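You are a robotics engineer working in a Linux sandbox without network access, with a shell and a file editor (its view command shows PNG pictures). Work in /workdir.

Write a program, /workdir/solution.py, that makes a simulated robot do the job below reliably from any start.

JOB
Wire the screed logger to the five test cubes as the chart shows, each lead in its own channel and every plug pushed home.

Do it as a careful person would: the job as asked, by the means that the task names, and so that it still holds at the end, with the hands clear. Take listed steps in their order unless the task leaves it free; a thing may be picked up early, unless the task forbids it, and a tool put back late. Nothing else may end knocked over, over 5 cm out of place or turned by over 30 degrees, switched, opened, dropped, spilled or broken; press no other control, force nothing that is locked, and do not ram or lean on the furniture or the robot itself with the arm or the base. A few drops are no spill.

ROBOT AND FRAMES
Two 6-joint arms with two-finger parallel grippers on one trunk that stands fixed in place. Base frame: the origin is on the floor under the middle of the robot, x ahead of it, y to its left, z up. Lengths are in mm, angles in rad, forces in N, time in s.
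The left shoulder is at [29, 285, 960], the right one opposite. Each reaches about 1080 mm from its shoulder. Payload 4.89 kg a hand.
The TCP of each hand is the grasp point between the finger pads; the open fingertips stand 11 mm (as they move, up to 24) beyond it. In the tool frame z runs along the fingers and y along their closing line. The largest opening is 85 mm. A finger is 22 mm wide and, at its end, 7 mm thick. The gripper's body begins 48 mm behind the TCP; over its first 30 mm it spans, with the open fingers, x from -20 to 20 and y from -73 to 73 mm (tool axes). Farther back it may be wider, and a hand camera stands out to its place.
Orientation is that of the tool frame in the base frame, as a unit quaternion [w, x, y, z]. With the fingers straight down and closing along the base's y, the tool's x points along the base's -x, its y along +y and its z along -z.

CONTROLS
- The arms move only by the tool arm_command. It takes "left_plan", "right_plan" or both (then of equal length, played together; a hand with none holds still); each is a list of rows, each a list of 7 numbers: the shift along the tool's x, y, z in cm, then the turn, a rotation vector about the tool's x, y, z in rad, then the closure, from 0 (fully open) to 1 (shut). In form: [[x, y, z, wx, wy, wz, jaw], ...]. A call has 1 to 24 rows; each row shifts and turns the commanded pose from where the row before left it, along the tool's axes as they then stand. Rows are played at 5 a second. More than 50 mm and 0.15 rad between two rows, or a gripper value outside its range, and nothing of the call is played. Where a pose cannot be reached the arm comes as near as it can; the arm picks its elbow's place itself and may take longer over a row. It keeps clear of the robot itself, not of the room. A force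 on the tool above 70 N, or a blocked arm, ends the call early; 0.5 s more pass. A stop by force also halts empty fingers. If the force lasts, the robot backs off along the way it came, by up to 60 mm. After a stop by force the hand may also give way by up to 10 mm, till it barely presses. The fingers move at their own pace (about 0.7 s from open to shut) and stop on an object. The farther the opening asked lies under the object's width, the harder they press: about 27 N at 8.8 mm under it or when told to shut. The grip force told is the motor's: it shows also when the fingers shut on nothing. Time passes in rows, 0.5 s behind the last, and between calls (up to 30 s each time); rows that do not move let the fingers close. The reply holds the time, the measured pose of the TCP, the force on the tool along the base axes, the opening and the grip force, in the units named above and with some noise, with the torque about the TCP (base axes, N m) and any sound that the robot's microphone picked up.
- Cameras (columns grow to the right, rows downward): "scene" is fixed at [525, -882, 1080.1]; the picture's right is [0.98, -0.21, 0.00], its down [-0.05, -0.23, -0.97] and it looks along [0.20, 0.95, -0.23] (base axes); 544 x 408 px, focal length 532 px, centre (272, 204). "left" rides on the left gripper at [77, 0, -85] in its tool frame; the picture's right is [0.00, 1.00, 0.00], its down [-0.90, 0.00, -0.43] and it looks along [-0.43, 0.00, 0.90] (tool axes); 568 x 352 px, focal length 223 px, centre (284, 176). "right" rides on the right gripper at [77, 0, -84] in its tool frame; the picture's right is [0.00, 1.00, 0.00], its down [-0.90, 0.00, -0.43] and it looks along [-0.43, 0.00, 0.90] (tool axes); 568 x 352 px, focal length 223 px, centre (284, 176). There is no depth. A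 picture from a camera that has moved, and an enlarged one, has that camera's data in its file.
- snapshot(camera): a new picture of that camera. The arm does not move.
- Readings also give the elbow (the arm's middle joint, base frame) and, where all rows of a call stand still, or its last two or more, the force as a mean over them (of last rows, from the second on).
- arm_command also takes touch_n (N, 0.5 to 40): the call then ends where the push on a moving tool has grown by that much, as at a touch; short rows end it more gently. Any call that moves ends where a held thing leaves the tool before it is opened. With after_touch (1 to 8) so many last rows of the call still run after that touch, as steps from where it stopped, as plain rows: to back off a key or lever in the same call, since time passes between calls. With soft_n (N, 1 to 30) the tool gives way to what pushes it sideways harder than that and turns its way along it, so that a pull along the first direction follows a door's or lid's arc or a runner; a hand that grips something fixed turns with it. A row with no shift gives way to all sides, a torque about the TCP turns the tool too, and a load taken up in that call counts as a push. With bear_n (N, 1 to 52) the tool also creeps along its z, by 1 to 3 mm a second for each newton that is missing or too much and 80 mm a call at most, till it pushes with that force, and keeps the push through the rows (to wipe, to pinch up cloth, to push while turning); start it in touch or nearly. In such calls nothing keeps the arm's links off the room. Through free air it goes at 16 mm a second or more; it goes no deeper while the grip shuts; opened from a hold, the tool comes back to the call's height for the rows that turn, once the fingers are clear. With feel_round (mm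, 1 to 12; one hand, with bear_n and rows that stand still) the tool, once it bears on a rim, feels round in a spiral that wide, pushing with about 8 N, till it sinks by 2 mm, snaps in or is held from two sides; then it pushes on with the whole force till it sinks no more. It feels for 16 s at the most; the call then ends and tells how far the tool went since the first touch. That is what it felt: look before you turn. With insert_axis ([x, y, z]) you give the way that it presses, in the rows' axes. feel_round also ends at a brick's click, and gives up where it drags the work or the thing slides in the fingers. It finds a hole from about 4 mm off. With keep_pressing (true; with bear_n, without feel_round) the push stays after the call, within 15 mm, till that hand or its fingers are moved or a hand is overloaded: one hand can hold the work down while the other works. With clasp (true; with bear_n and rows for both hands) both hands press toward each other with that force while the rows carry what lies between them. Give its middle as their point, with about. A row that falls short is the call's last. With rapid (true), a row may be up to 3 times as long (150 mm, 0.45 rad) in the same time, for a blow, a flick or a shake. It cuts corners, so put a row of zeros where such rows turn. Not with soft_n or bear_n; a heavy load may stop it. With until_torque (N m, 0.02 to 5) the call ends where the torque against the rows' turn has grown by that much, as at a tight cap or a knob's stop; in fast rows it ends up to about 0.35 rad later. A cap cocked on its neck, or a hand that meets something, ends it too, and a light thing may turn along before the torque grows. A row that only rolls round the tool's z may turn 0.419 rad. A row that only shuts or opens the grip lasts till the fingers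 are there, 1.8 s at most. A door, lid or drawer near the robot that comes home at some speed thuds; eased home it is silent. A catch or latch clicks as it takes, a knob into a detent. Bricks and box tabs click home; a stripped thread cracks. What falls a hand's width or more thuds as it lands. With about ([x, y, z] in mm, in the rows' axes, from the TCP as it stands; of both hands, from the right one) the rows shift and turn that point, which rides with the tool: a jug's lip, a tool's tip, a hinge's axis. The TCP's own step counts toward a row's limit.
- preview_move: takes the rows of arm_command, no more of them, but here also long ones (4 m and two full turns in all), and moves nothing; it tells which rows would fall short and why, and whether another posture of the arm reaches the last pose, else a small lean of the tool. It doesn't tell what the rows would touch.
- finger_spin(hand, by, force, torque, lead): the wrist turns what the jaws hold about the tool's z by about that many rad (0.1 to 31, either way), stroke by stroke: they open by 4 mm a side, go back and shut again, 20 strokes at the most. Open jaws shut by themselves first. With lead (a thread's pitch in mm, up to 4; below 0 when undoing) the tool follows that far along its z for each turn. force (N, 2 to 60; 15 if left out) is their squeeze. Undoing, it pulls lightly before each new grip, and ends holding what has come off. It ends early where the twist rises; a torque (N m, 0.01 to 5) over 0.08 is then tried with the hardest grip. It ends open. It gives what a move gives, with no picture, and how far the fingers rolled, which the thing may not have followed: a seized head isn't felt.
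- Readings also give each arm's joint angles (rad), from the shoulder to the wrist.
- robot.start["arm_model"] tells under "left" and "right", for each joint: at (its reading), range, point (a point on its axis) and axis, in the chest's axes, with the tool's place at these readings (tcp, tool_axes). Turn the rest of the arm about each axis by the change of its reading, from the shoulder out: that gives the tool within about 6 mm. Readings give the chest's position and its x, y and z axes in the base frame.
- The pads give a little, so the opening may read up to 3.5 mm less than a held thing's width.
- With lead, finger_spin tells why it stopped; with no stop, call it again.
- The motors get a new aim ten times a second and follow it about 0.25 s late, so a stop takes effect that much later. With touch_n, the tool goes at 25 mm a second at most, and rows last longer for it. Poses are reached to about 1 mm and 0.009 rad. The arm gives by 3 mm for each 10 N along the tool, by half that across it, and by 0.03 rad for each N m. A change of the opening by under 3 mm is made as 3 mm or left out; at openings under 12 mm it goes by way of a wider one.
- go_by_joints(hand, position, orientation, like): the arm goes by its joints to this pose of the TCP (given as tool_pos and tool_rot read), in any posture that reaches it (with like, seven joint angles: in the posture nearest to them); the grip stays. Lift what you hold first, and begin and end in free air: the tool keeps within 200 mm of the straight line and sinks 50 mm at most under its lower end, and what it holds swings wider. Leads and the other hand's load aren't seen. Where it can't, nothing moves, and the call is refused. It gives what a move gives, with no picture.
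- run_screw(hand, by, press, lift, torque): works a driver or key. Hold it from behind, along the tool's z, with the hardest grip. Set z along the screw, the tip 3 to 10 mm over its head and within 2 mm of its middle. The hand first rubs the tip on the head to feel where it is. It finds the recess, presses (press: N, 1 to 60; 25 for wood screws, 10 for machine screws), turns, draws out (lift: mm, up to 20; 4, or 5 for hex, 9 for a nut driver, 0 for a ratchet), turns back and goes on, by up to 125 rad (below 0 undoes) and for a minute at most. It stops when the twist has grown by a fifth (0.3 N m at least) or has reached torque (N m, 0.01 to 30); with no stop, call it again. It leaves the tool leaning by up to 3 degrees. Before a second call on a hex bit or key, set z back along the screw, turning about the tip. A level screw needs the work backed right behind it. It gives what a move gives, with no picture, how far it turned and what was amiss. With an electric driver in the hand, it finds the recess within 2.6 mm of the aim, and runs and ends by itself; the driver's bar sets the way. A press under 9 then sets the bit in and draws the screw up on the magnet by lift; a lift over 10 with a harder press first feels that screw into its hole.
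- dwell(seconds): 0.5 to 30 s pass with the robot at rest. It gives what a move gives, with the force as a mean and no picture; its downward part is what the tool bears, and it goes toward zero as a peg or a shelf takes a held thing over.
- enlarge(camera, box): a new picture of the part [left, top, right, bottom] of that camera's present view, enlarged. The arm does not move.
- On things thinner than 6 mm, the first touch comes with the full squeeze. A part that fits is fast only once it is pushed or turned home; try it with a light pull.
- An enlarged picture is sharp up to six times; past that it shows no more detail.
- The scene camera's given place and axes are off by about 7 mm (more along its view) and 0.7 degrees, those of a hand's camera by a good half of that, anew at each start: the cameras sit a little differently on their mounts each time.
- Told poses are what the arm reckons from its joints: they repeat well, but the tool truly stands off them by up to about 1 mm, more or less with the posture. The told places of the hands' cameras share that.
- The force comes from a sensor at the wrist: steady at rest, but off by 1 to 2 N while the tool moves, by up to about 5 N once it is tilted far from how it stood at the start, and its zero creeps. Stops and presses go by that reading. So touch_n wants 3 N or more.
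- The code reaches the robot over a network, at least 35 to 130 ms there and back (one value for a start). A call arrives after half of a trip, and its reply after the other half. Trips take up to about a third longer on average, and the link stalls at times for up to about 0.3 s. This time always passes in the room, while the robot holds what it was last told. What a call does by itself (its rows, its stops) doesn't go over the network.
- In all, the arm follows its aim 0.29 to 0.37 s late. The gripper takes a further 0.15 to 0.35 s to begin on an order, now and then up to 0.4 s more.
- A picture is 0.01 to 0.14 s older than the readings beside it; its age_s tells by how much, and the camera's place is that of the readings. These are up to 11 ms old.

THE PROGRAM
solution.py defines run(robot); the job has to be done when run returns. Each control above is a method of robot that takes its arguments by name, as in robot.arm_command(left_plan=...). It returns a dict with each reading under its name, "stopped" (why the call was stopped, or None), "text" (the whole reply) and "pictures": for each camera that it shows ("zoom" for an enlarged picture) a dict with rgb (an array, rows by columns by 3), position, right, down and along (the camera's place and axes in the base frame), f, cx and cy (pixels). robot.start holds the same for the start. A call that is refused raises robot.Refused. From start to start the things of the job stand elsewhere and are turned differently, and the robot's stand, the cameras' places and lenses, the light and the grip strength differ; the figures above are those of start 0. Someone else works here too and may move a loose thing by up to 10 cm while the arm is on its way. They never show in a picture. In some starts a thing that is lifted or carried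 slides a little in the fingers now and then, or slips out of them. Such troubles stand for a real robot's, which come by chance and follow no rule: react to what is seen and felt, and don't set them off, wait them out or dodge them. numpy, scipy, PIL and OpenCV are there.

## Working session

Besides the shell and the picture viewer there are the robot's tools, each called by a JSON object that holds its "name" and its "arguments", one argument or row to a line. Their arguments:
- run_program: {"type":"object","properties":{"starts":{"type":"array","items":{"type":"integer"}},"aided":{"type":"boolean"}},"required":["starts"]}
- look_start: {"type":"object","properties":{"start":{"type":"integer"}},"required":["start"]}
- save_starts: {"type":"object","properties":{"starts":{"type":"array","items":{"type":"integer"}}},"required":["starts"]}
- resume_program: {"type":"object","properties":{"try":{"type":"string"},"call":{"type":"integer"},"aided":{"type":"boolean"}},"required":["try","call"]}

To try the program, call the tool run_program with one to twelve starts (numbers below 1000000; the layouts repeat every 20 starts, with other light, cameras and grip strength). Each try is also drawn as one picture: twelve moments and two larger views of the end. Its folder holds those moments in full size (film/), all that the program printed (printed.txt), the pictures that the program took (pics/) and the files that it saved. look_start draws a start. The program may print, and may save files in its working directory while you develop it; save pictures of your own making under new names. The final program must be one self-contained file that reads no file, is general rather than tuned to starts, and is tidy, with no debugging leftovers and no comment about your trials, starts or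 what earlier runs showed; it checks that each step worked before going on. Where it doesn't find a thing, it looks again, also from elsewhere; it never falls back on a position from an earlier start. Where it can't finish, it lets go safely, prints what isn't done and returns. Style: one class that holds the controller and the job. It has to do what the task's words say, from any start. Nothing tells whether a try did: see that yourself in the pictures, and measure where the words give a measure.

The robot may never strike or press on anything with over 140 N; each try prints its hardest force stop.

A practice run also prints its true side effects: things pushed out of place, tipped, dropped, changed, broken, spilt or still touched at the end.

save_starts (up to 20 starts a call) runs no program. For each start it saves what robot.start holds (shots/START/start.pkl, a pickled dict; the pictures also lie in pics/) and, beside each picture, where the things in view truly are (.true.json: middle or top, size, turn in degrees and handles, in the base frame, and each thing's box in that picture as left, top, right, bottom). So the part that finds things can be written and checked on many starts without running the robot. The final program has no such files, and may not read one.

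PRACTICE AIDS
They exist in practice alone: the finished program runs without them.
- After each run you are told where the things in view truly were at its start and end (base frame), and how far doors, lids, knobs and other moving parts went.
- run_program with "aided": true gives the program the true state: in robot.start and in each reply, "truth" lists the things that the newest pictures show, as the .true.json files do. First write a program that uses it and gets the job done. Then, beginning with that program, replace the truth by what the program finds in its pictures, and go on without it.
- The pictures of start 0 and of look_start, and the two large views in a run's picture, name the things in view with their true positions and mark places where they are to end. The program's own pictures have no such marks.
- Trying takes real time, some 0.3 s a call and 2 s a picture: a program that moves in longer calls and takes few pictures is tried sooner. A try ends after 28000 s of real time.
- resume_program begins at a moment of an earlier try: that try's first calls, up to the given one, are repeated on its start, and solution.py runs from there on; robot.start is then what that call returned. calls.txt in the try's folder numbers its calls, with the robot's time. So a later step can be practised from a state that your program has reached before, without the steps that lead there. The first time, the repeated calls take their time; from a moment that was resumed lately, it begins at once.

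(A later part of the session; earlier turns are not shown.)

```bash
cd /workdir && python3 -c "
import json,pickle,glob
for s in range(20):
    seen={}
    for c in ['scene','left','right']:
        for t in json.load(open(f'shots/{s}/pics/000_{c}.true.json'))['things']:
            if 'plug' not in t['name'] and 'lead' not in t['name']: seen[t['name']]=t
    print(s,seen)
"
python3 -c "
from PIL import Image
W=Image.new('RGB',(568*3,352*2))
for i,s in enumerate([3,10,16]):
    W.paste(Image.open(f'/workdir/shots/{s}/pics/000_left.png'),(i*568,0))
    W.paste(Image.open(f'/workdir/shots/{s}/pics/000_right.png'),(i*568,352))
W.save('/workdir/tmp/hands.png')
"
```

```text
0 {}
1 {'cement cube': {'name': 'cement cube', 'centre': [873.0, 174.0, 775.0], 'size': [71.0, 71.0, 71.0], 'yaw': -90.0, 'tilt': 0, 'foot_top_z': [740.0, 811.0], 'box': [416, 248, 467, 294]}}
2 {'mortar cube': {'name': 'mortar cube', 'centre': [873.0, -254.0, 775.0], 'size': [71.0, 71.0, 71.0], 'yaw': -90.0, 'tilt': 0, 'foot_top_z': [740.0, 811.0], 'box': [256, 219, 290, 264]}}
3 {'mortar cube': {'name': 'mortar cube', 'centre': [923.0, -254.0, 775.0], 'size': [71.0, 71.0, 71.0], 'yaw': -90.0, 'tilt': 0, 'foot_top_z': [740.0, 811.0], 'box': [261, 224, 299, 274]}}
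4 {}
5 {'mortar cube': {'name': 'mortar cube', 'centre': [865.0, -166.0, 775.0], 'size': [71.0, 71.0, 71.0], 'yaw': -93.0, 'tilt': 0, 'foot_top_z': [740.0, 811.0], 'box': [280, 216, 317, 264]}}
6 {'mortar cube': {'name': 'mortar cube', 'centre': [869.0, -359.0, 775.0], 'size': [71.0, 71.0, 71.0], 'yaw': -92.0, 'tilt': 0, 'foot_top_z': [740.0, 811.0], 'box': [288, 229, 326, 277]}}
7 {'mortar cube': {'name': 'mortar cube', 'centre': [923.0, -204.0, 775.0], 'size': [71.0, 71.0, 71.0], 'yaw': -90.0, 'tilt': 0, 'foot_top_z': [740.0, 811.0], 'box': [313, 214, 359, 266]}}
8 {'felt buffer': {'name': 'felt buffer', 'centre': [783.0, 470.0, 764.0], 'size': [44.0, 44.0, 48.0], 'yaw': -90.0, 'tilt': 0, 'foot_top_z': [740.0, 788.0]}}
9 {}
10 {'gypsum cube': {'name': 'gypsum cube', 'centre': [924.0, 360.0, 775.0], 'size': [71.0, 71.0, 71.0], 'yaw': -90.0, 'tilt': 0, 'foot_top_z': [740.0, 811.0], 'box': [483, 267, 544, 313]}}
11 {'felt buffer': {'name': 'felt buffer', 'centre': [783.0, 420.0, 764.0], 'size': [44.0, 44.0, 48.0], 'yaw': -90.0, 'tilt': 0, 'foot_top_z': [740.0, 788.0]}}
12 {'gypsum cube': {'name': 'gypsum cube', 'centre': [873.0, 302.0, 775.0], 'size': [71.0, 71.0, 71.0], 'yaw': -90.0, 'tilt': 0, 'foot_top_z': [740.0, 811.0], 'box': [531, 217, 568, 267]}}
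13 {'mortar cube': {'name': 'mortar cube', 'centre': [912.0, -206.0, 775.0], 'size': [71.0, 71.0, 71.0], 'yaw': -89.0, 'tilt': 0, 'foot_top_z': [740.0, 811.0], 'box': [257, 256, 293, 306]}}
14 {'gypsum cube': {'name': 'gypsum cube', 'centre': [863.0, 255.0, 775.0], 'size': [71.0, 71.0, 71.0], 'yaw': -86.0, 'tilt': 0, 'foot_top_z': [740.0, 811.0], 'box': [493, 222, 553, 265]}}
15 {'mortar cube': {'name': 'mortar cube', 'centre': [912.0, -310.0, 775.0], 'size': [71.0, 71.0, 71.0], 'yaw': -91.0, 'tilt': 0, 'foot_top_z': [740.0, 811.0], 'box': [290, 243, 328, 293]}}
16 {'gypsum cube': {'name': 'gypsum cube', 'centre': [919.0, 359.0, 775.0], 'size': [71.0, 71.0, 71.0], 'yaw': -86.0, 'tilt': 0, 'foot_top_z': [740.0, 811.0], 'box': [477, 261, 536, 307]}}
17 {'mortar cube': {'name': 'mortar cube', 'centre': [865.0, -361.0, 775.0], 'size': [71.0, 71.0, 71.0], 'yaw': -100.0, 'tilt': 0, 'foot_top_z': [740.0, 811.0], 'box': [308, 215, 356, 268]}}
18 {'gypsum cube': {'name': 'gypsum cube', 'centre': [917.0, 263.0, 775.0], 'size': [71.0, 71.0, 71.0], 'yaw': -76.0, 'tilt': 0, 'foot_top_z': [740.0, 811.0], 'box': [501, 273, 568, 321]}}
19 {'gypsum cube': {'name': 'gypsum cube', 'centre': [873.0, 252.0, 775.0], 'size': [71.0, 71.0, 71.0], 'yaw': -90.0, 'tilt': 0, 'foot_top_z': [740.0, 811.0], 'box': [443, 245, 496, 289]}}
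```

View /workdir/tmp/hands.png

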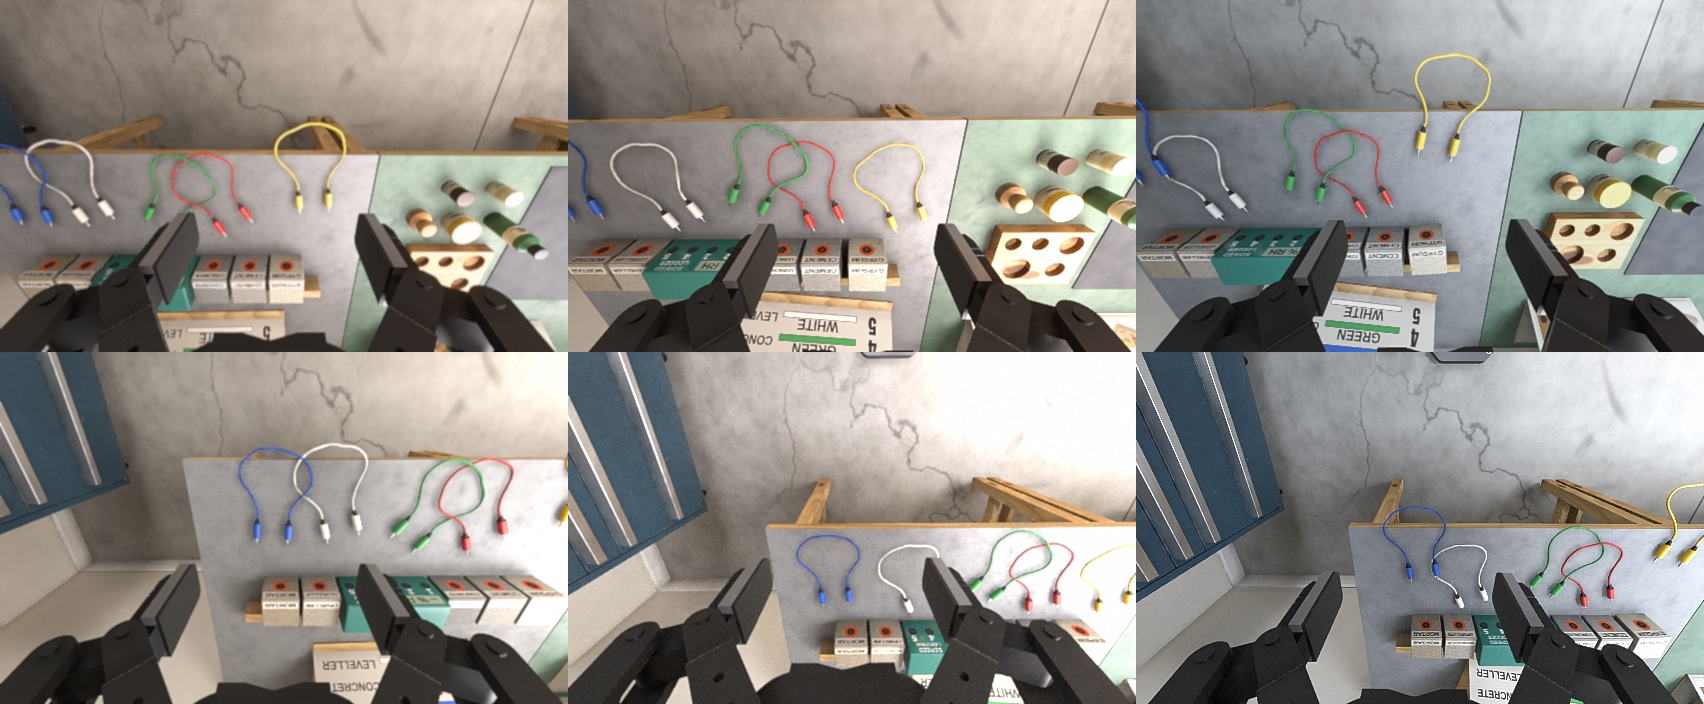

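```bash
mkdir -p /workdir/dev && cd /workdir && cat > dev/base.py <<'EOF'
import numpy as np, cv2, pickle, time
from scipy.spatial.transform import Rotation as Rot

def quat_R(q): return Rot.from_quat([q[1],q[2],q[3],q[0]]).as_matrix()
def R_quat(R):
    x,y,z,w=Rot.from_matrix(R).as_quat(); return [w,x,y,z]
def ori(yaw=0,tilt=0,flip=False):
    R=np.diag([-1.,1,-1])
    if flip: R=R@Rot.from_euler('z',np.pi).as_matrix()
    return Rot.from_euler('z',yaw,degrees=True).as_matrix()@Rot.from_euler('y',-tilt,degrees=True).as_matrix()@R

class Ctl:
    def __init__(s,robot):
        s.r=robot; s.last=robot.start; s.jaw={'left':0.,'right':0.}; s.n=0; s.log=[]
    def pose(s,h): return np.array(s.last[h+'_tool_pos'],float), quat_R(s.last[h+'_tool_rot'])
    def rows(s,h,p,R,jaw=None,step=40,p0=None,R0=None):
        if p0 is None: p0,R0=s.pose(h)
        if jaw is not None: s.jaw[h]=jaw
        p=np.array(p,float)
        rv=Rot.from_matrix(R0.T@R).as_rotvec()
        n=max(1,int(np.ceil(max(np.linalg.norm(p-p0)/step,np.linalg.norm(rv)/0.13))))
        out=[]
        for i in range(n):
            Ri=R0@Rot.from_rotvec(rv*i/n).as_matrix()
            out.append([*(Ri.T@(p-p0)/n/10),*(rv/n),s.jaw[h]])
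        return [[float(v) for v in r] for r in out]
    def cmd(s,h,rows,**kw):
        for i in range(0,len(rows),24):
            t=time.time()
            s.last=s.r.arm_command(**{h+'_plan':rows[i:i+24]},**kw)
            L=s.last
            print('cmd',h,len(rows),kw,'t',L['t'],'pos',L[h+'_tool_pos'],'F',L[h+'_ft_force'],'op',L[h+'_opening'],'stop',L['stopped'],list(L.get('pictures',{})),round(time.time()-t,2))
            if L['stopped']: break
        return s.last
    def move(s,h,p,R,jaw=None,step=40,**kw):
        return s.cmd(h,s.rows(h,p,R,jaw,step),**kw)
    def snap(s,c,name=None):
        r=s.r.snapshot(camera=c); p=r['pictures'][c]; s.keep(p,name,r); return p
    def zoom(s,c,box,name=None):
        r=s.r.enlarge(camera=c,box=[int(b) for b in box]); p=r['pictures']['zoom']; s.keep(p,name,r); return p
    def keep(s,p,name,r):
        if name:
            cv2.imwrite(name+'.png',np.array(p['rgb'])[...,::-1])
            pickle.dump((p,{k:v for k,v in r.items() if k!='pictures'}),open(name+'.pkl','wb'))
def proj(p,X):
    d=np.asarray(X,float)-p['position']; z=d@p['along']
    return np.stack([p['cx']+p['f']*(d@p['right'])/z,p['cy']+p['f']*(d@p['down'])/z],-1)
def ray(p,uv):
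    uv=np.asarray(uv,float)
    d=p['along']+((uv[...,0:1]-p['cx'])*p['right']+(uv[...,1:2]-p['cy'])*p['down'])/p['f']
    return d/np.linalg.norm(d,axis=-1,keepdims=True)
EOF
cat dev/base.py > solution.py; cat >> solution.py <<'EOF'
def run(robot):
    c=Ctl(robot)
    print([k for k in dir(robot) if not k.startswith('_')])
    print(robot.start.get('truth'))
    r=c.move('right',[760,-60,900],ori(0,25))
    print(r['text']); print(r.keys())
    p=c.snap('right','a_full')
    z=c.zoom('right',[0,0,568,352],'a_zoom_all'); print({k:v for k,v in z.items() if k!='rgb'},z['rgb'].shape)
    u,v=proj(p,[840,-60,780])
    z=c.zoom('right',[u-90,v-60,u+90,v+60],'a_zoom'); print({k:v for k,v in z.items() if k!='rgb'},z['rgb'].shape)
    z=c.zoom('right',[u-30,v-30,u+30,v+30],'a_zoom2'); print({k:v for k,v in z.items() if k!='rgb'},z['rgb'].shape)
    z=c.zoom('right',[u-200,v-30,u+200,v+30],'a_zoom3'); print({k:v for k,v in z.items() if k!='rgb'},z['rgb'].shape)
    u,v=proj(p,[771,-109,747])
    z=c.zoom('right',[u-45,v-45,u+45,v+45],'a_plug')
    r=c.move('right',[700,-40,860],ori(0,40))
    p=c.snap('right','b_full')
    r=c.move('right',[750,-40,1000],ori(0,40))
    p=c.snap('right','c_full')
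    r=c.move('right',[700,-40,950],ori(0,55))
    p=c.snap('right','d_full')
    print(r.get('truth'))
    c.snap('scene','scene')
    c.zoom('scene',[0,0,544,408],'scene_z')
    print(robot.preview_move(right_plan=[[0,0,0,0,0,3.1,0]])['text'])
    print(robot.preview_move(right_plan=[[0,0,0,0,0,-3.1,0]])['text'])
EOF
```

```text
(no output)
```

{"name": "run_program", "arguments": {
  "starts": [0],
  "aided": true
}}

```text
start 0: the program ran to its end; ended at 8 s after 17 calls; force stops 0; side effects: none; picture: runs/003_start0/film.png
truly, at the start (base frame, mm): red lead middle [640.0, 94.0, 744.0]; red plug middle [742.0, 112.0, 747.0], turned -93.0 degrees; red plug middle [734.0, 55.0, 747.0], turned -98.0 degrees; yellow lead middle [682.0, 192.0, 743.0]; yellow plug middle [760.0, 259.0, 747.0], turned -66.0 degrees; yellow plug middle [784.0, 205.0, 747.0], turned -67.0 degrees; blue lead middle [626.0, -318.0, 744.0]; blue plug middle [724.0, -285.0, 747.0], turned -87.0 degrees; blue plug middle [725.0, -345.0, 747.0], turned -89.0 degrees; green lead middle [679.0, -63.0, 743.0]; green plug middle [781.0, -50.0, 747.0], turned -99.0 degrees; green plug middle [771.0, -109.0, 747.0], turned -99.0 degrees; white lead middle [660.0, -231.0, 743.0]; white plug middle [749.0, -178.0, 747.0], turned -76.0 degrees; white plug middle [763.0, -236.0, 747.0], turned -76.0 degrees
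truly, at the end (base frame, mm): red lead middle [640.0, 94.0, 744.0]; red plug middle [742.0, 112.0, 747.0], turned -93.0 degrees; red plug middle [734.0, 55.0, 747.0], turned -98.0 degrees; yellow lead middle [682.0, 192.0, 743.0]; yellow plug middle [760.0, 259.0, 747.0], turned -66.0 degrees; yellow plug middle [784.0, 205.0, 747.0], turned -67.0 degrees; blue lead middle [626.0, -318.0, 744.0]; blue plug middle [724.0, -285.0, 747.0], turned -87.0 degrees; blue plug middle [725.0, -345.0, 747.0], turned -89.0 degrees; green lead middle [679.0, -63.0, 743.0]; green plug middle [781.0, -50.0, 747.0], turned -99.0 degrees; green plug middle [771.0, -109.0, 747.0], turned -99.0 degrees; white lead middle [660.0, -231.0, 743.0]; white plug middle [749.0, -178.0, 747.0], turned -76.0 degrees; white plug middle [763.0, -236.0, 747.0], turned -76.0 degrees; screed logger middle [873.0, -90.0, 785.0], turned -90.0 degrees
, 78.0, 741.0]], 'top_z': 747.0}, {'name': 'red plug', 'centre': [742.0, 112.0, 747.0], 'size': [14.0, 14.0, 54.0], 'yaw': -93.0, 'tilt': 89, 'foot_top_z': [739.0, 755.0]}, {'name': 'red plug', 'centre': [734.0, 55.0, 747.0], 'size': [14.0, 14.0, 54.0], 'yaw': -98.0, 'tilt': 90, 'foot_top_z': [740.0, 754.0]}, {'name': 'yellow lead', 'centre': [682.0, 192.0, 743.0], 'corners': [[675.0, 130.0, 742.0], [761.0, 195.0, 747.0], [737.0, 249.0, 747.0], [630.0, 226.0, 742.0]], 'top_z': 747.0}, {'name': 'yellow plug', 'centre': [760.0, 259.0, 747.0], 'size': [14.0, 14.0, 54.0], 'yaw': -66.0, 'tilt': 90, 'foot_top_z': [740.0, 754.0]}, {'name': 'yellow plug', 'centre': [784.0, 205.0, 747.0], 'size': [14.0, 14.0, 54.0], 'yaw': -67.0, 'tilt': 90, 'foot_top_z': [740.0, 754.0]}, {'name': 'blue lead', 'centre': [626.0, -318.0, 744.0], 'corners': [[597.0, -373.0, 742.0],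 [700.0, -345.0, 747.0], [699.0, -287.0, 747.0], [593.0, -269.0, 744.0]], 'top_z': 747.0}, {'name': 'blue plug', 'centre': [724.0, -285.0, 747.0], 'size': [14.0, 14.0, 54.0], 'yaw': -87.0, 'tilt': 89, 'foot_top_z': [739.0, 755.0]}, {'name': 'blue plug', 'centre': [725.0, -345.0, 747.0], 'size': [14.0, 14.0, 54.0], 'yaw': -89.0, 'tilt': 90, 'foot_top_z': [740.0, 754.0]}, {'name': 'green lead', 'centre': [679.0, -63.0, 743.0], 'corners': [[746.0, -105.0, 747.0], [756.0, -46.0, 747.0], [657.0, -5.0, 742.0], [635.0, -105.0, 742.0]], 'top_z': 747.0}, {'name': 'green plug', 'centre': [781.0, -50.0, 747.0], 'size': [14.0, 14.0, 54.0], 'yaw': -99.0, 'tilt': 90, 'foot_top_z': [740.0, 754.0]}, {'name': 'green plug', 'centre': [771.0, -109.0, 747.0], 'size': [14.0, 14.0, 54.0], 'yaw': -99.0, 'tilt': 90, 'foot_top_z': [740.0, 754.0]}, {'name': 'white lead', 'centre': [660.0, -231.0, 743.0], 'corners': [[684.0, -284.0, 742.0], [724.0, -184.0, 747.0], [627.0, -174.0, 742.0], [622.0, -272.0, 742.0]], 'top_z': 747.0}, {'name': 'white plug', 'centre': [749.0, -178.0, 747.0], 'size': [14.0, 14.0, 54.0], 'yaw': -76.0, 'tilt': 90, 'foot_top_z': [740.0, 754.0]}, {'name': 'white plug', 'centre': [763.0, -236.0, 747.0], 'size': [14.0, 14.0, 54.0], 'yaw': -76.0, 'tilt': 90, 'foot_top_z': [740.0, 754.0]}, {'name': 'screed logger', 'centre': [873.0, -90.0, 785.0], 'size': [190.0, 71.0, 90.0], 'yaw': -90.0, 'tilt': 0, 'foot_top_z': [740.0, 830.0]}]
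right hand would fall short: row 1 (row 1: joint 6 at its end (1 is at the shoulder); short by 1.0 mm and 0.332 rad; another posture of the arm reaches the last pose)
every row is in reach
```

```bash
cd /workdir/runs/003_start0; ls . pics film; cut -c1-400 printed.txt; cat calls.txt | cut -c1-200
```

```text
.:
a_full.pkl
a_full.png
a_plug.pkl
a_plug.png
a_zoom.pkl
a_zoom.png
a_zoom2.pkl
a_zoom2.png
a_zoom3.pkl
a_zoom3.png
a_zoom_all.pkl
a_zoom_all.png
b_full.pkl
b_full.png
c_full.pkl
c_full.png
calls.txt
d_full.pkl
d_full.png
film
film.png
pics
printed.txt
scene.pkl
scene.png
scene_z.pkl
scene_z.png
solution.py

film:
00_0s.png
01_0s.png
02_6s.png
03_6s.png
04_6s.png
05_6s.png
06_8s.png
07_8s.png
08_8s.png
09_8s.png
10_8s.png
11_8s.png

pics:
000_left.json
000_left.png
000_right.json
000_right.png
000_scene.json
000_scene.png
002_right.json
002_right.png
003_zoom.json
003_zoom.png
004_zoom.json
004_zoom.png
005_zoom.json
005_zoom.png
006_zoom.json
006_zoom.png
007_zoom.json
007_zoom.png
009_right.json
009_right.png
012_right.json
012_right.png
014_right.json
014_right.png
015_scene.json
015_scene.png
016_zoom.json
016_zoom.png
['Refused', 'start']
[{'name': 'red lead', 'centre': [640.0, 94.0, 744.0], 'corners': [[639.0, 35.0, 742.0], [717.0, 113.0, 747.0], [634.0, 154.0, 746.0], [585.0, 78.0, 741.0]], 'top_z': 747.0}, {'name': 'red plug', 'centre': [742.0, 112.0, 747.0], 'size': [14.0, 14.0, 54.0], 'yaw': -93.0, 'tilt': 89, 'foot_top_z': [739.0, 755.0]}, {'name': 'red plug', 'centre': [734.0, 55.0, 747.0], 'size': [14.0, 14.0, 54.0], 'yaw':
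cmd right 10 {} t 2.7 pos [759.7, -60.2, 900.1] F [-1.6, -0.1, 0.2] op 85.2 stop None [] 0.63
t: 2.7
left_tool_pos: [531.8, 175.7, 1105.9]
left_tool_rot: [0.0, 0.0, 1.0, 0.0]
left_ft_force: [-0.1, -0.1, 0.0]
left_torque: [0.01, -0.01, 0.02]
left_opening: 85.2
left_grip_force: 0.1
left_joint angles: [0.223, 0.058, 0.0, 1.607, 1.663, 1.571, 0.223]
left_elbow: [81.9, 407.8, 1384.1]
right_tool_pos: [759.7, -60.2, 900.1]
right_tool_rot: [0.216, 0.0, 0.976, 0.001]
right_ft_force: [-1.6, -0.1, 0.2]
right_torque: [0.05, -0.21, -0.03]
right_opening: 85.2
right_grip_force: 0.1
right_joint angles: [0.347, 0.67, 0.0, 1.477, 2.559, 1.714, 0.319]
right_elbow: [306.0, -322.9, 1292.9]
right joints allow a turn about the tool's z of: [2.618, -3.316]
chest position: [-0.0, -0.0, 960.1]
chest axes: [[1.0, 0.0001, 0.0], [-0.0001, 1.0, -0.0001], [0.0, 0.0001, 1.0]]
dict_keys(['stopped', 'text', 't', 'left_tool_pos', 'left_tool_rot', 'left_ft_force', 'left_torque', 'left_opening', 'left_grip_force', 'left_joint angles', 'left_elbow', 'right_tool_pos', 'right_tool_rot', 'right_ft_force', 'right_torque', 'right_opening', 'right_grip_force', 'right_joint angles', 'right_elbow', "right joints allow a turn about the tool's z of", 'chest position', 'chest axes', 't
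{'position': array([653.7, -61. , 943.6]), 'right': array([-6.0e-04,  1.0e+00,  1.8e-03]), 'down': array([ 0.6359, -0.0009,  0.7718]), 'along': array([ 0.7718,  0.0016, -0.6359]), 'f': 222.7, 'cx': 284.0, 'cy': 176.0, 'age_s': 0.048} (352, 568, 3)
{'position': array([653.7, -61. , 943.5]), 'right': array([-7.0e-04,  1.0e+00,  1.9e-03]), 'down': array([ 0.6357, -0.0009,  0.7719]), 'along': array([ 0.7719,  0.0017, -0.6357]), 'f': 653.4, 'cx': 284.0, 'cy': 199.5, 'age_s': 0.042} (352, 568, 3)
{'position': array([653.7, -61. , 943.5]), 'right': array([-7.e-04,  1.e+00,  2.e-03]), 'down': array([ 0.6357, -0.001 ,  0.772 ]), 'along': array([ 0.772 ,  0.0018, -0.6357]), 'f': 1306.7, 'cx': 284.0, 'cy': 222.9, 'age_s': 0.045} (352, 568, 3)
{'position': array([653.7, -61. , 943.5]), 'right': array([-7.e-04,  1.e+00,  2.e-03]), 'down': array([ 0.6357, -0.0011,  0.772 ]), 'along': array([ 0.772 ,  0.0018, -0.6356]), 'f': 316.3, 'cx': 284.0, 'cy': 187.4, 'age_s': 0.049} (352, 568, 3)
cmd right 3 {} t 4.5 pos [699.9, -39.5, 859.8] F [-1.5, -0.4, 0.3] op 85.2 stop None [] 0.35
cmd right 4 {} t 6.1 pos [749.5, -40.8, 1000.0] F [-2.2, -0.2, -0.1] op 85.2 stop None [] 0.37
cmd right 3 {} t 7.5 pos [701.1, -39.4, 949.4] F [-2.0, 0.1, -0.4] op 85.2 stop None [] 0.34
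[{'name': 'red lead', 'centre': [640.0, 94.0, 744.0], 'corners': [[639.0, 35.0, 742.0], [717.0, 113.0, 747.0], [634.0, 154.0, 746.0], [585.0, 78.0, 741.0]], 'top_z': 747.0}, {'name': 'red plug', 'centre': [742.0, 112.0, 747.0], 'size': [14.0, 14.0, 54.0], 'yaw': -93.0, 'tilt': 89, 'foot_top_z': [739.0, 755.0]}, {'name': 'red plug', 'centre': [734.0, 55.0, 747.0], 'size': [14.0, 14.0, 54.0], 'yaw':
right hand would fall short: row 1 (row 1: joint 6 at its end (1 is at the shoulder); short by 1.0 mm and 0.332 rad; another posture of the arm reaches the last pose)
every row is in reach
1 2.7 s arm_command
2 2.8 s snapshot
3 2.9 s enlarge
4 3.0 s enlarge
5 3.1 s enlarge
6 3.1 s enlarge
7 3.2 s enlarge
8 4.5 s arm_command
9 4.6 s snapshot
10 6.1 s arm_command
11 6.2 s snapshot
12 7.5 s arm_command
13 7.6 s snapshot
14 7.6 s snapshot
15 7.7 s enlarge
16 7.7 s preview_move
17 7.8 s preview_move
```

```bash
cd /workdir && cat > dev/mont.py <<'EOF'
import sys
from PIL import Image, ImageDraw
out=sys.argv[1]; cols=int(sys.argv[2]); fs=sys.argv[3:]
ims=[Image.open(f).convert('RGB') for f in fs]
w=max(i.width for i in ims); h=max(i.height for i in ims)
W=Image.new('RGB',(w*cols,h*((len(ims)+cols-1)//cols)))
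for k,(i,f) in enumerate(zip(ims,fs)):
    ImageDraw.Draw(i).text((3,3),f.split('/')[-1],fill=(255,0,255))
    W.paste(i,((k%cols)*w,(k//cols)*h))
W.save(out)
EOF
cd runs/003_start0; python3 ../../dev/mont.py /workdir/tmp/m.png 3 a_full.png a_zoom.png a_zoom2.png a_plug.png b_full.png c_full.png d_full.png a_zoom3.png a_zoom_all.png
```

```text
(no output)
```

View /workdir/tmp/m.png

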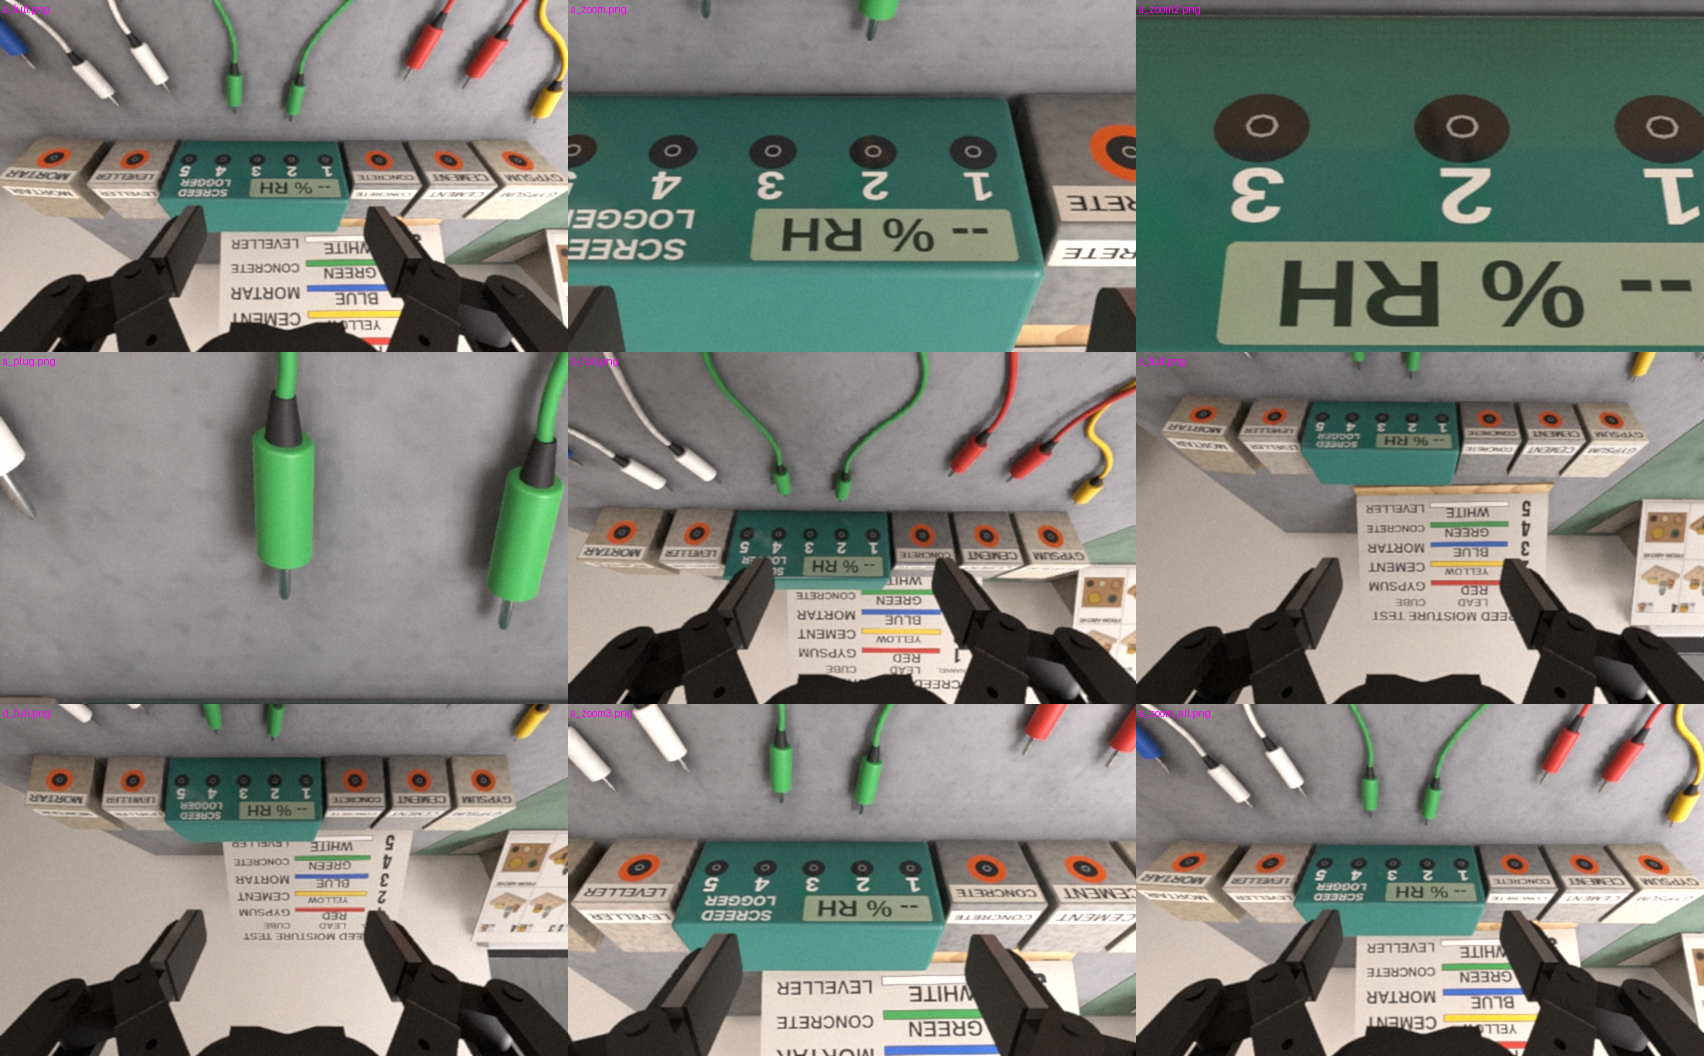

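```bash
cd /workdir && cat > dev/m1.py <<'EOF'
import sys; sys.path.insert(0,'dev')
from base import *
def onplane(p,uv,n,d):
    r=ray(p,uv); return p['position']+r*((d-p['position']@n)/(r@n))[...,None]
for nm in ['a_full','b_full','c_full','d_full','a_zoom','a_zoom2']:
    p,r=pickle.load(open(f'runs/003_start0/{nm}.pkl','rb'))
    ys=np.arange(-400,300,0.5); zs=np.arange(850,720,-0.5)
    Y,Z=np.meshgrid(-ys-100,zs)
    uv=proj(p,np.stack([np.full_like(Y,837.5),Y,Z],-1)).astype(np.float32)-0.5
    im=cv2.remap(p['rgb'],uv[...,0],uv[...,1],cv2.INTER_CUBIC)
    for z in (740,770,830): im[int((850-z)*2),::4]=(255,0,255)
    for y in (-90,-185,5): im[::4,int((300-y)*2)]=(255,0,255)
    cv2.imwrite(f'tmp/r_{nm}.png',im[...,::-1])
    R=quat_R(r['right_tool_rot']); print(R.T@(p['position']-r['right_tool_pos']), R.T@p['along'])
EOF
python3 dev/m1.py; python3 dev/mont.py tmp/m.png 1 tmp/r_{a_full,b_full,d_full,a_zoom}.png
cat > dev/kin.py <<'EOF'
import numpy as np, pickle
from scipy.spatial.transform import Rotation as Rot
from scipy.optimize import least_squares
class Kin:
    def __init__(s,m):
        s.m=m; s.idx=[0,1,3,4,5,6]
    def fk(s,q):
        m=s.m; R=np.eye(3); t=np.zeros(3)
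        for i,qi in zip(s.idx,q):
            a=np.array(m['axis'][i]); a/=np.linalg.norm(a); p=np.array(m['point'][i])
            Ri=Rot.from_rotvec(a*(qi-m['at'][i])).as_matrix()
            t=t+R@(p-Ri@p); R=R@Ri
        return R@np.array(m['tcp'])+t+[0,0,960], R@np.array(m['tool_axes']).T
    def ik(s,p,R,q0=None):
        if q0 is None: q0=np.array(s.m['at'])[s.idx]
        lo,hi=np.array(s.m['range'])[s.idx].T
        def f(q):
            a,b=s.fk(q); return np.r_[a-p,300*Rot.from_matrix(b@R.T).as_rotvec()]
        r=least_squares(f,q0,bounds=(lo,hi),max_nfev=60)
        return r.x,np.linalg.norm(r.fun)
if __name__=='__main__':
    import sys; sys.path.insert(0,'dev')
    from base import ori
    d=pickle.load(open('shots/0/start.pkl','rb'))
    for h in ['left','right']:
        k=Kin(d['arm_model'][h])
        for tilt in (0,15,25,35):
            out=[]
            for y in range(-300,301,50):
                q,e=k.ik(np.array([875,y,795]),ori(0,tilt)); out.append(f'{y}:{q[2]:.2f}' if e<1 else f'{y}:--')
            print(h,tilt,' '.join(out))
EOF
python3 dev/kin.py
```

```text
left 0 -300:-- -250:-- -200:-- -150:-- -100:-- -50:-- 0:0.25 50:0.53 100:0.69 150:0.80 200:0.89 250:0.96 300:1.00
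left 15 -300:-- -250:-- -200:-- -150:-- -100:0.29 -50:0.60 0:0.78 50:0.92 100:1.03 150:1.12 200:1.19 250:1.24 300:1.28
left 25 -300:-- -250:-- -200:-- -150:0.26 -100:0.61 -50:0.81 0:0.96 50:1.08 100:1.18 150:1.26 200:1.33 250:1.38 300:1.42
left 35 -300:-- -250:-- -200:-- -150:0.53 -100:0.77 -50:0.94 0:1.08 50:1.19 100:1.29 150:1.37 200:1.43 250:1.48 300:1.52
right 0 -300:1.00 -250:0.95 -200:0.89 -150:0.80 -100:0.69 -50:0.53 0:0.25 50:-- 100:-- 150:-- 200:-- 250:-- 300:--
right 15 -300:1.28 -250:1.24 -200:1.19 -150:1.12 -100:1.03 -50:0.92 0:0.78 50:0.60 100:0.28 150:-- 200:-- 250:-- 300:--
right 25 -300:1.42 -250:1.38 -200:1.33 -150:1.26 -100:1.18 -50:1.08 0:0.96 50:0.81 100:0.61 150:0.26 200:-- 250:-- 300:--
right 35 -300:1.52 -250:1.48 -200:1.43 -150:1.37 -100:1.29 -50:1.19 0:1.08 50:0.94 100:0.77 150:0.53 200:-- 250:-- 300:--Traceback (most recent call last):
  File "/workdir/dev/m1.py", line 14, in <module>
    R=quat_R(r['right_tool_rot']); print(R.T@(p['position']-r['right_tool_pos']), R.T@p['along'])
             ~^^^^^^^^^^^^^^^^^^
KeyError: 'right_tool_rot'
Traceback (most recent call last):
  File "/workdir/dev/mont.py", line 4, in <module>
    ims=[Image.open(f).convert('RGB') for f in fs]
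         ~~~~~~~~~~^^^
FileNotFoundError: [Errno 2] No such file or directory: 'tmp/r_b_full.png'
```

View /workdir/tmp/m.png

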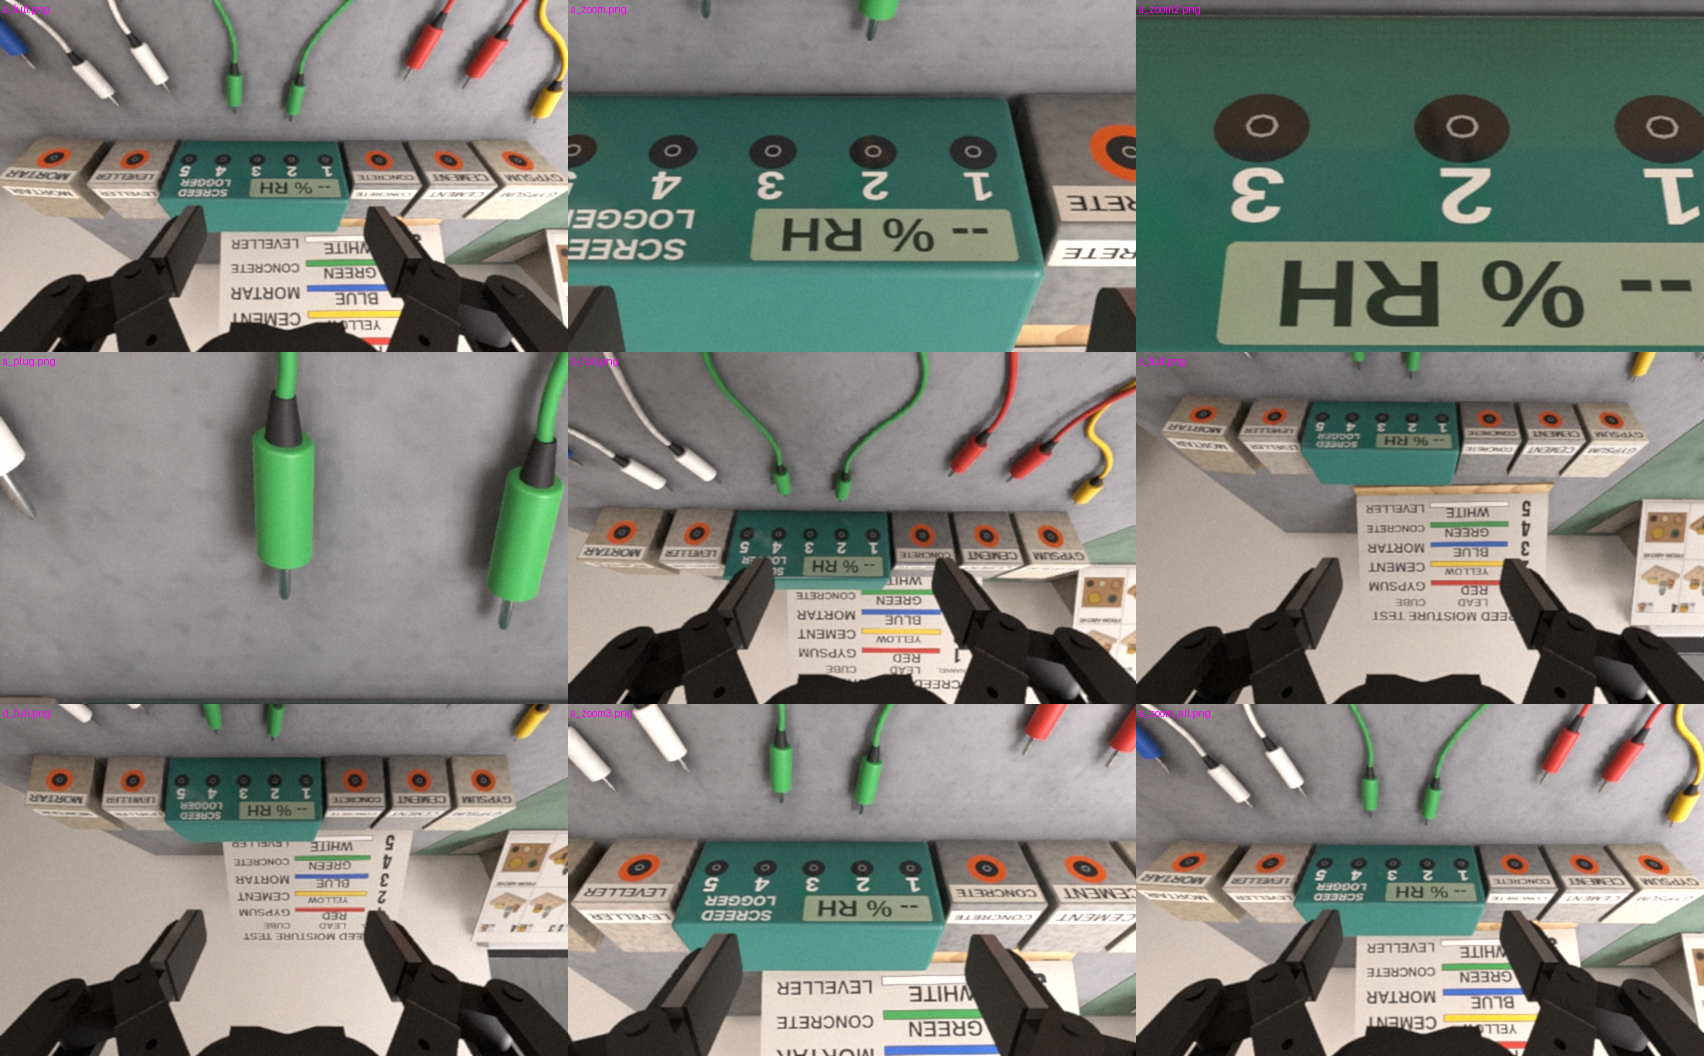

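```bash
cd /workdir && sed -i "s/^    R=quat_R(r.*/    print(r)/" dev/m1.py && python3 dev/m1.py | cut -c1-300; python3 dev/mont.py tmp/m.png 1 tmp/r_{a_full,b_full,d_full,a_zoom}.png
```

```text
{'stopped': None, 'text': 'taken', 'taken': '', 'truth': [{'name': 'red lead', 'centre': [640.0, 94.0, 744.0], 'corners': [[639.0, 35.0, 742.0], [717.0, 113.0, 747.0], [634.0, 154.0, 746.0], [585.0, 78.0, 741.0]], 'top_z': 747.0}, {'name': 'red plug', 'centre': [742.0, 112.0, 747.0], 'size': [14.0, 
{'stopped': None, 'text': 'taken', 'taken': '', 'truth': [{'name': 'red lead', 'centre': [640.0, 94.0, 744.0], 'corners': [[639.0, 35.0, 742.0], [717.0, 113.0, 747.0], [634.0, 154.0, 746.0], [585.0, 78.0, 741.0]], 'top_z': 747.0}, {'name': 'red plug', 'centre': [742.0, 112.0, 747.0], 'size': [14.0, 
{'stopped': None, 'text': 'taken', 'taken': '', 'truth': [{'name': 'red lead', 'centre': [640.0, 94.0, 744.0], 'corners': [[639.0, 35.0, 742.0], [717.0, 113.0, 747.0], [634.0, 154.0, 746.0], [585.0, 78.0, 741.0]], 'top_z': 747.0}, {'name': 'red plug', 'centre': [742.0, 112.0, 747.0], 'size': [14.0, 
{'stopped': None, 'text': 'taken', 'taken': '', 'truth': [{'name': 'red lead', 'centre': [640.0, 94.0, 744.0], 'corners': [[639.0, 35.0, 742.0], [717.0, 113.0, 747.0], [634.0, 154.0, 746.0], [585.0, 78.0, 741.0]], 'top_z': 747.0}, {'name': 'red plug', 'centre': [742.0, 112.0, 747.0], 'size': [14.0, 
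{'stopped': None, 'text': '2.93 times; it has an f, cx and cy of its own', '2.93 times; it has an f, cx and cy of its own': '', 'truth': [{'name': 'red lead', 'centre': [640.0, 94.0, 744.0], 'corners': [[639.0, 35.0, 742.0], [717.0, 113.0, 747.0], [634.0, 154.0, 746.0], [585.0, 78.0, 741.0]], 'top_z
{'stopped': None, 'text': '5.87 times; it has an f, cx and cy of its own', '5.87 times; it has an f, cx and cy of its own': '', 'truth': [{'name': 'red lead', 'centre': [640.0, 94.0, 744.0], 'corners': [[639.0, 35.0, 742.0], [717.0, 113.0, 747.0], [634.0, 154.0, 746.0], [585.0, 78.0, 741.0]], 'top_z
```

View /workdir/tmp/m.png

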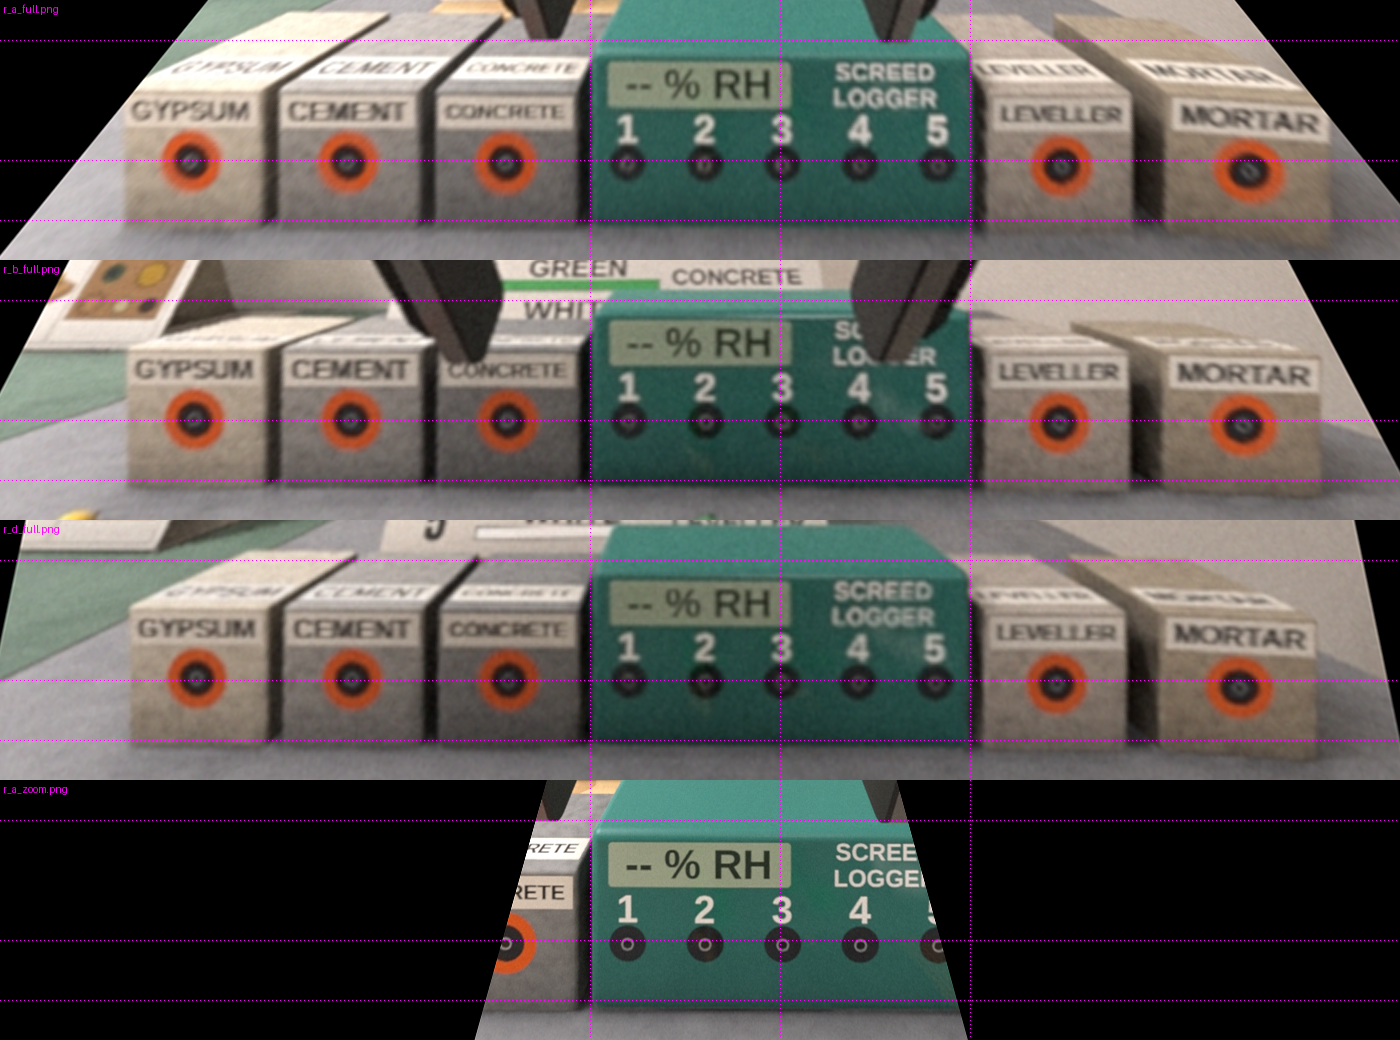

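```bash
cd /workdir && cat >> dev/base.py <<'EOF'
def look_R(cam_pos,target,up=(0,0,1),inverted=True):
    """tool pose that puts the hand camera at cam_pos looking at target"""
    a=np.array(target,float)-cam_pos; a/=np.linalg.norm(a)
    d=np.array(up,float); d=d-a*(d@a); d/=np.linalg.norm(d)
    if not inverted: d=-d
    r=np.cross(d,a)
    C=np.array([[0,1,0],[-.9025,0,-.4308],[-.4308,0,.9025]]).T
    R=np.stack([r,d,a],1)@C.T
    R=Rot.from_matrix(R).as_matrix()
    return np.array(cam_pos)-R@[77,0,-85],R
def zoom_at(c,cam,X,k=6,name=None):
    p=c.snap(cam); u,v=proj(p,X); w,h=p['rgb'].shape[1]/k/2,p['rgb'].shape[0]/k/2
    return c.zoom(cam,[max(0,u-w),max(0,v-h),u+w,v+h],name)
def plugs(c,col): return [t for t in c.last['truth'] if t['name']==col+' plug']
EOF
cat dev/base.py > solution.py; cat >> solution.py <<'EOF'
def run(robot):
    c=Ctl(robot)
    P=np.array([771,-109,747.]); yaw=-9; tilt=20
    R=ori(yaw,tilt)
    p,RL=look_R(np.array([740,130,900.]),[780,-110,790])
    print(p,RL)
    print(robot.preview_move(left_plan=c.rows('left',p,RL))['text'])
    c.move('left',p,RL)
    c.move('right',P-R[:,2]*70,R,jaw=0.6)
    c.snap('left','l0'); c.snap('right','r0')
    c.move('right',P-R[:,2]*35,R)
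    zoom_at(c,'left',P+[0,0,30],2,'l1'); c.snap('right','r1')
    tcp=P-R[:,2]*19
    c.move('right',tcp+[0,0,10],R)
    r=c.move('right',tcp-[0,0,10],R,step=2,touch_n=4); print(r['text'])
    p,_=c.pose('right')
    c.move('right',p+[0,0,3],R)
    zoom_at(c,'left',P+[0,0,10],5,'l2'); zoom_at(c,'right',P,3,'r2')
    r=c.cmd('right',[[0,0,0,0,0,0,1.]]); c.jaw['right']=1.
    print(r['text'])
    zoom_at(c,'left',P+[0,0,10],5,'l3'); zoom_at(c,'right',P,4,'r3')
    p,_=c.pose('right'); off=R.T@(P-p); print('off',off)
    c.move('right',p+[0,0,40],R)
    print(plugs(c,'green'))
    R=ori(0,tilt); S=np.array([837.5,-128,770])
    c.move('right',S-[32,0,0]-R@off,R)
    zoom_at(c,'left',S-[20,0,0],6,'l4'); zoom_at(c,'right',S-[25,0,0],4,'r4')
    print(plugs(c,'green'))
    for i in range(26):
        r=c.cmd('right',[[*(R.T@[0.1,0,0]),0,0,0,1.],[0,0,0,0,0,0,1.],[0,0,0,0,0,0,1.]])
        print('   ',r['right_torque'],[(t['centre'],t['yaw'],t['tilt']) for t in plugs(c,'green')],[l for l in r['text'].split('\n') if 'sound' in l or 'hear' in l or 'click' in l])
        if r['right_ft_force'][0]<-30: break
    print(r['text'])
    zoom_at(c,'left',S-[20,0,0],6,'l5'); zoom_at(c,'right',S-[15,0,0],4,'r5')
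    c.cmd('right',[[0,0,0,0,0,0,.65]]); c.jaw['right']=.65
    p,_=c.pose('right')
    c.move('right',p-R[:,2]*60,R)
    zoom_at(c,'left',S-[20,0,0],6,'l6'); zoom_at(c,'right',S-[15,0,0],4,'r6')
    c.snap('right','r7'); print(plugs(c,'green'))
EOF
```

```text
(no output)
```

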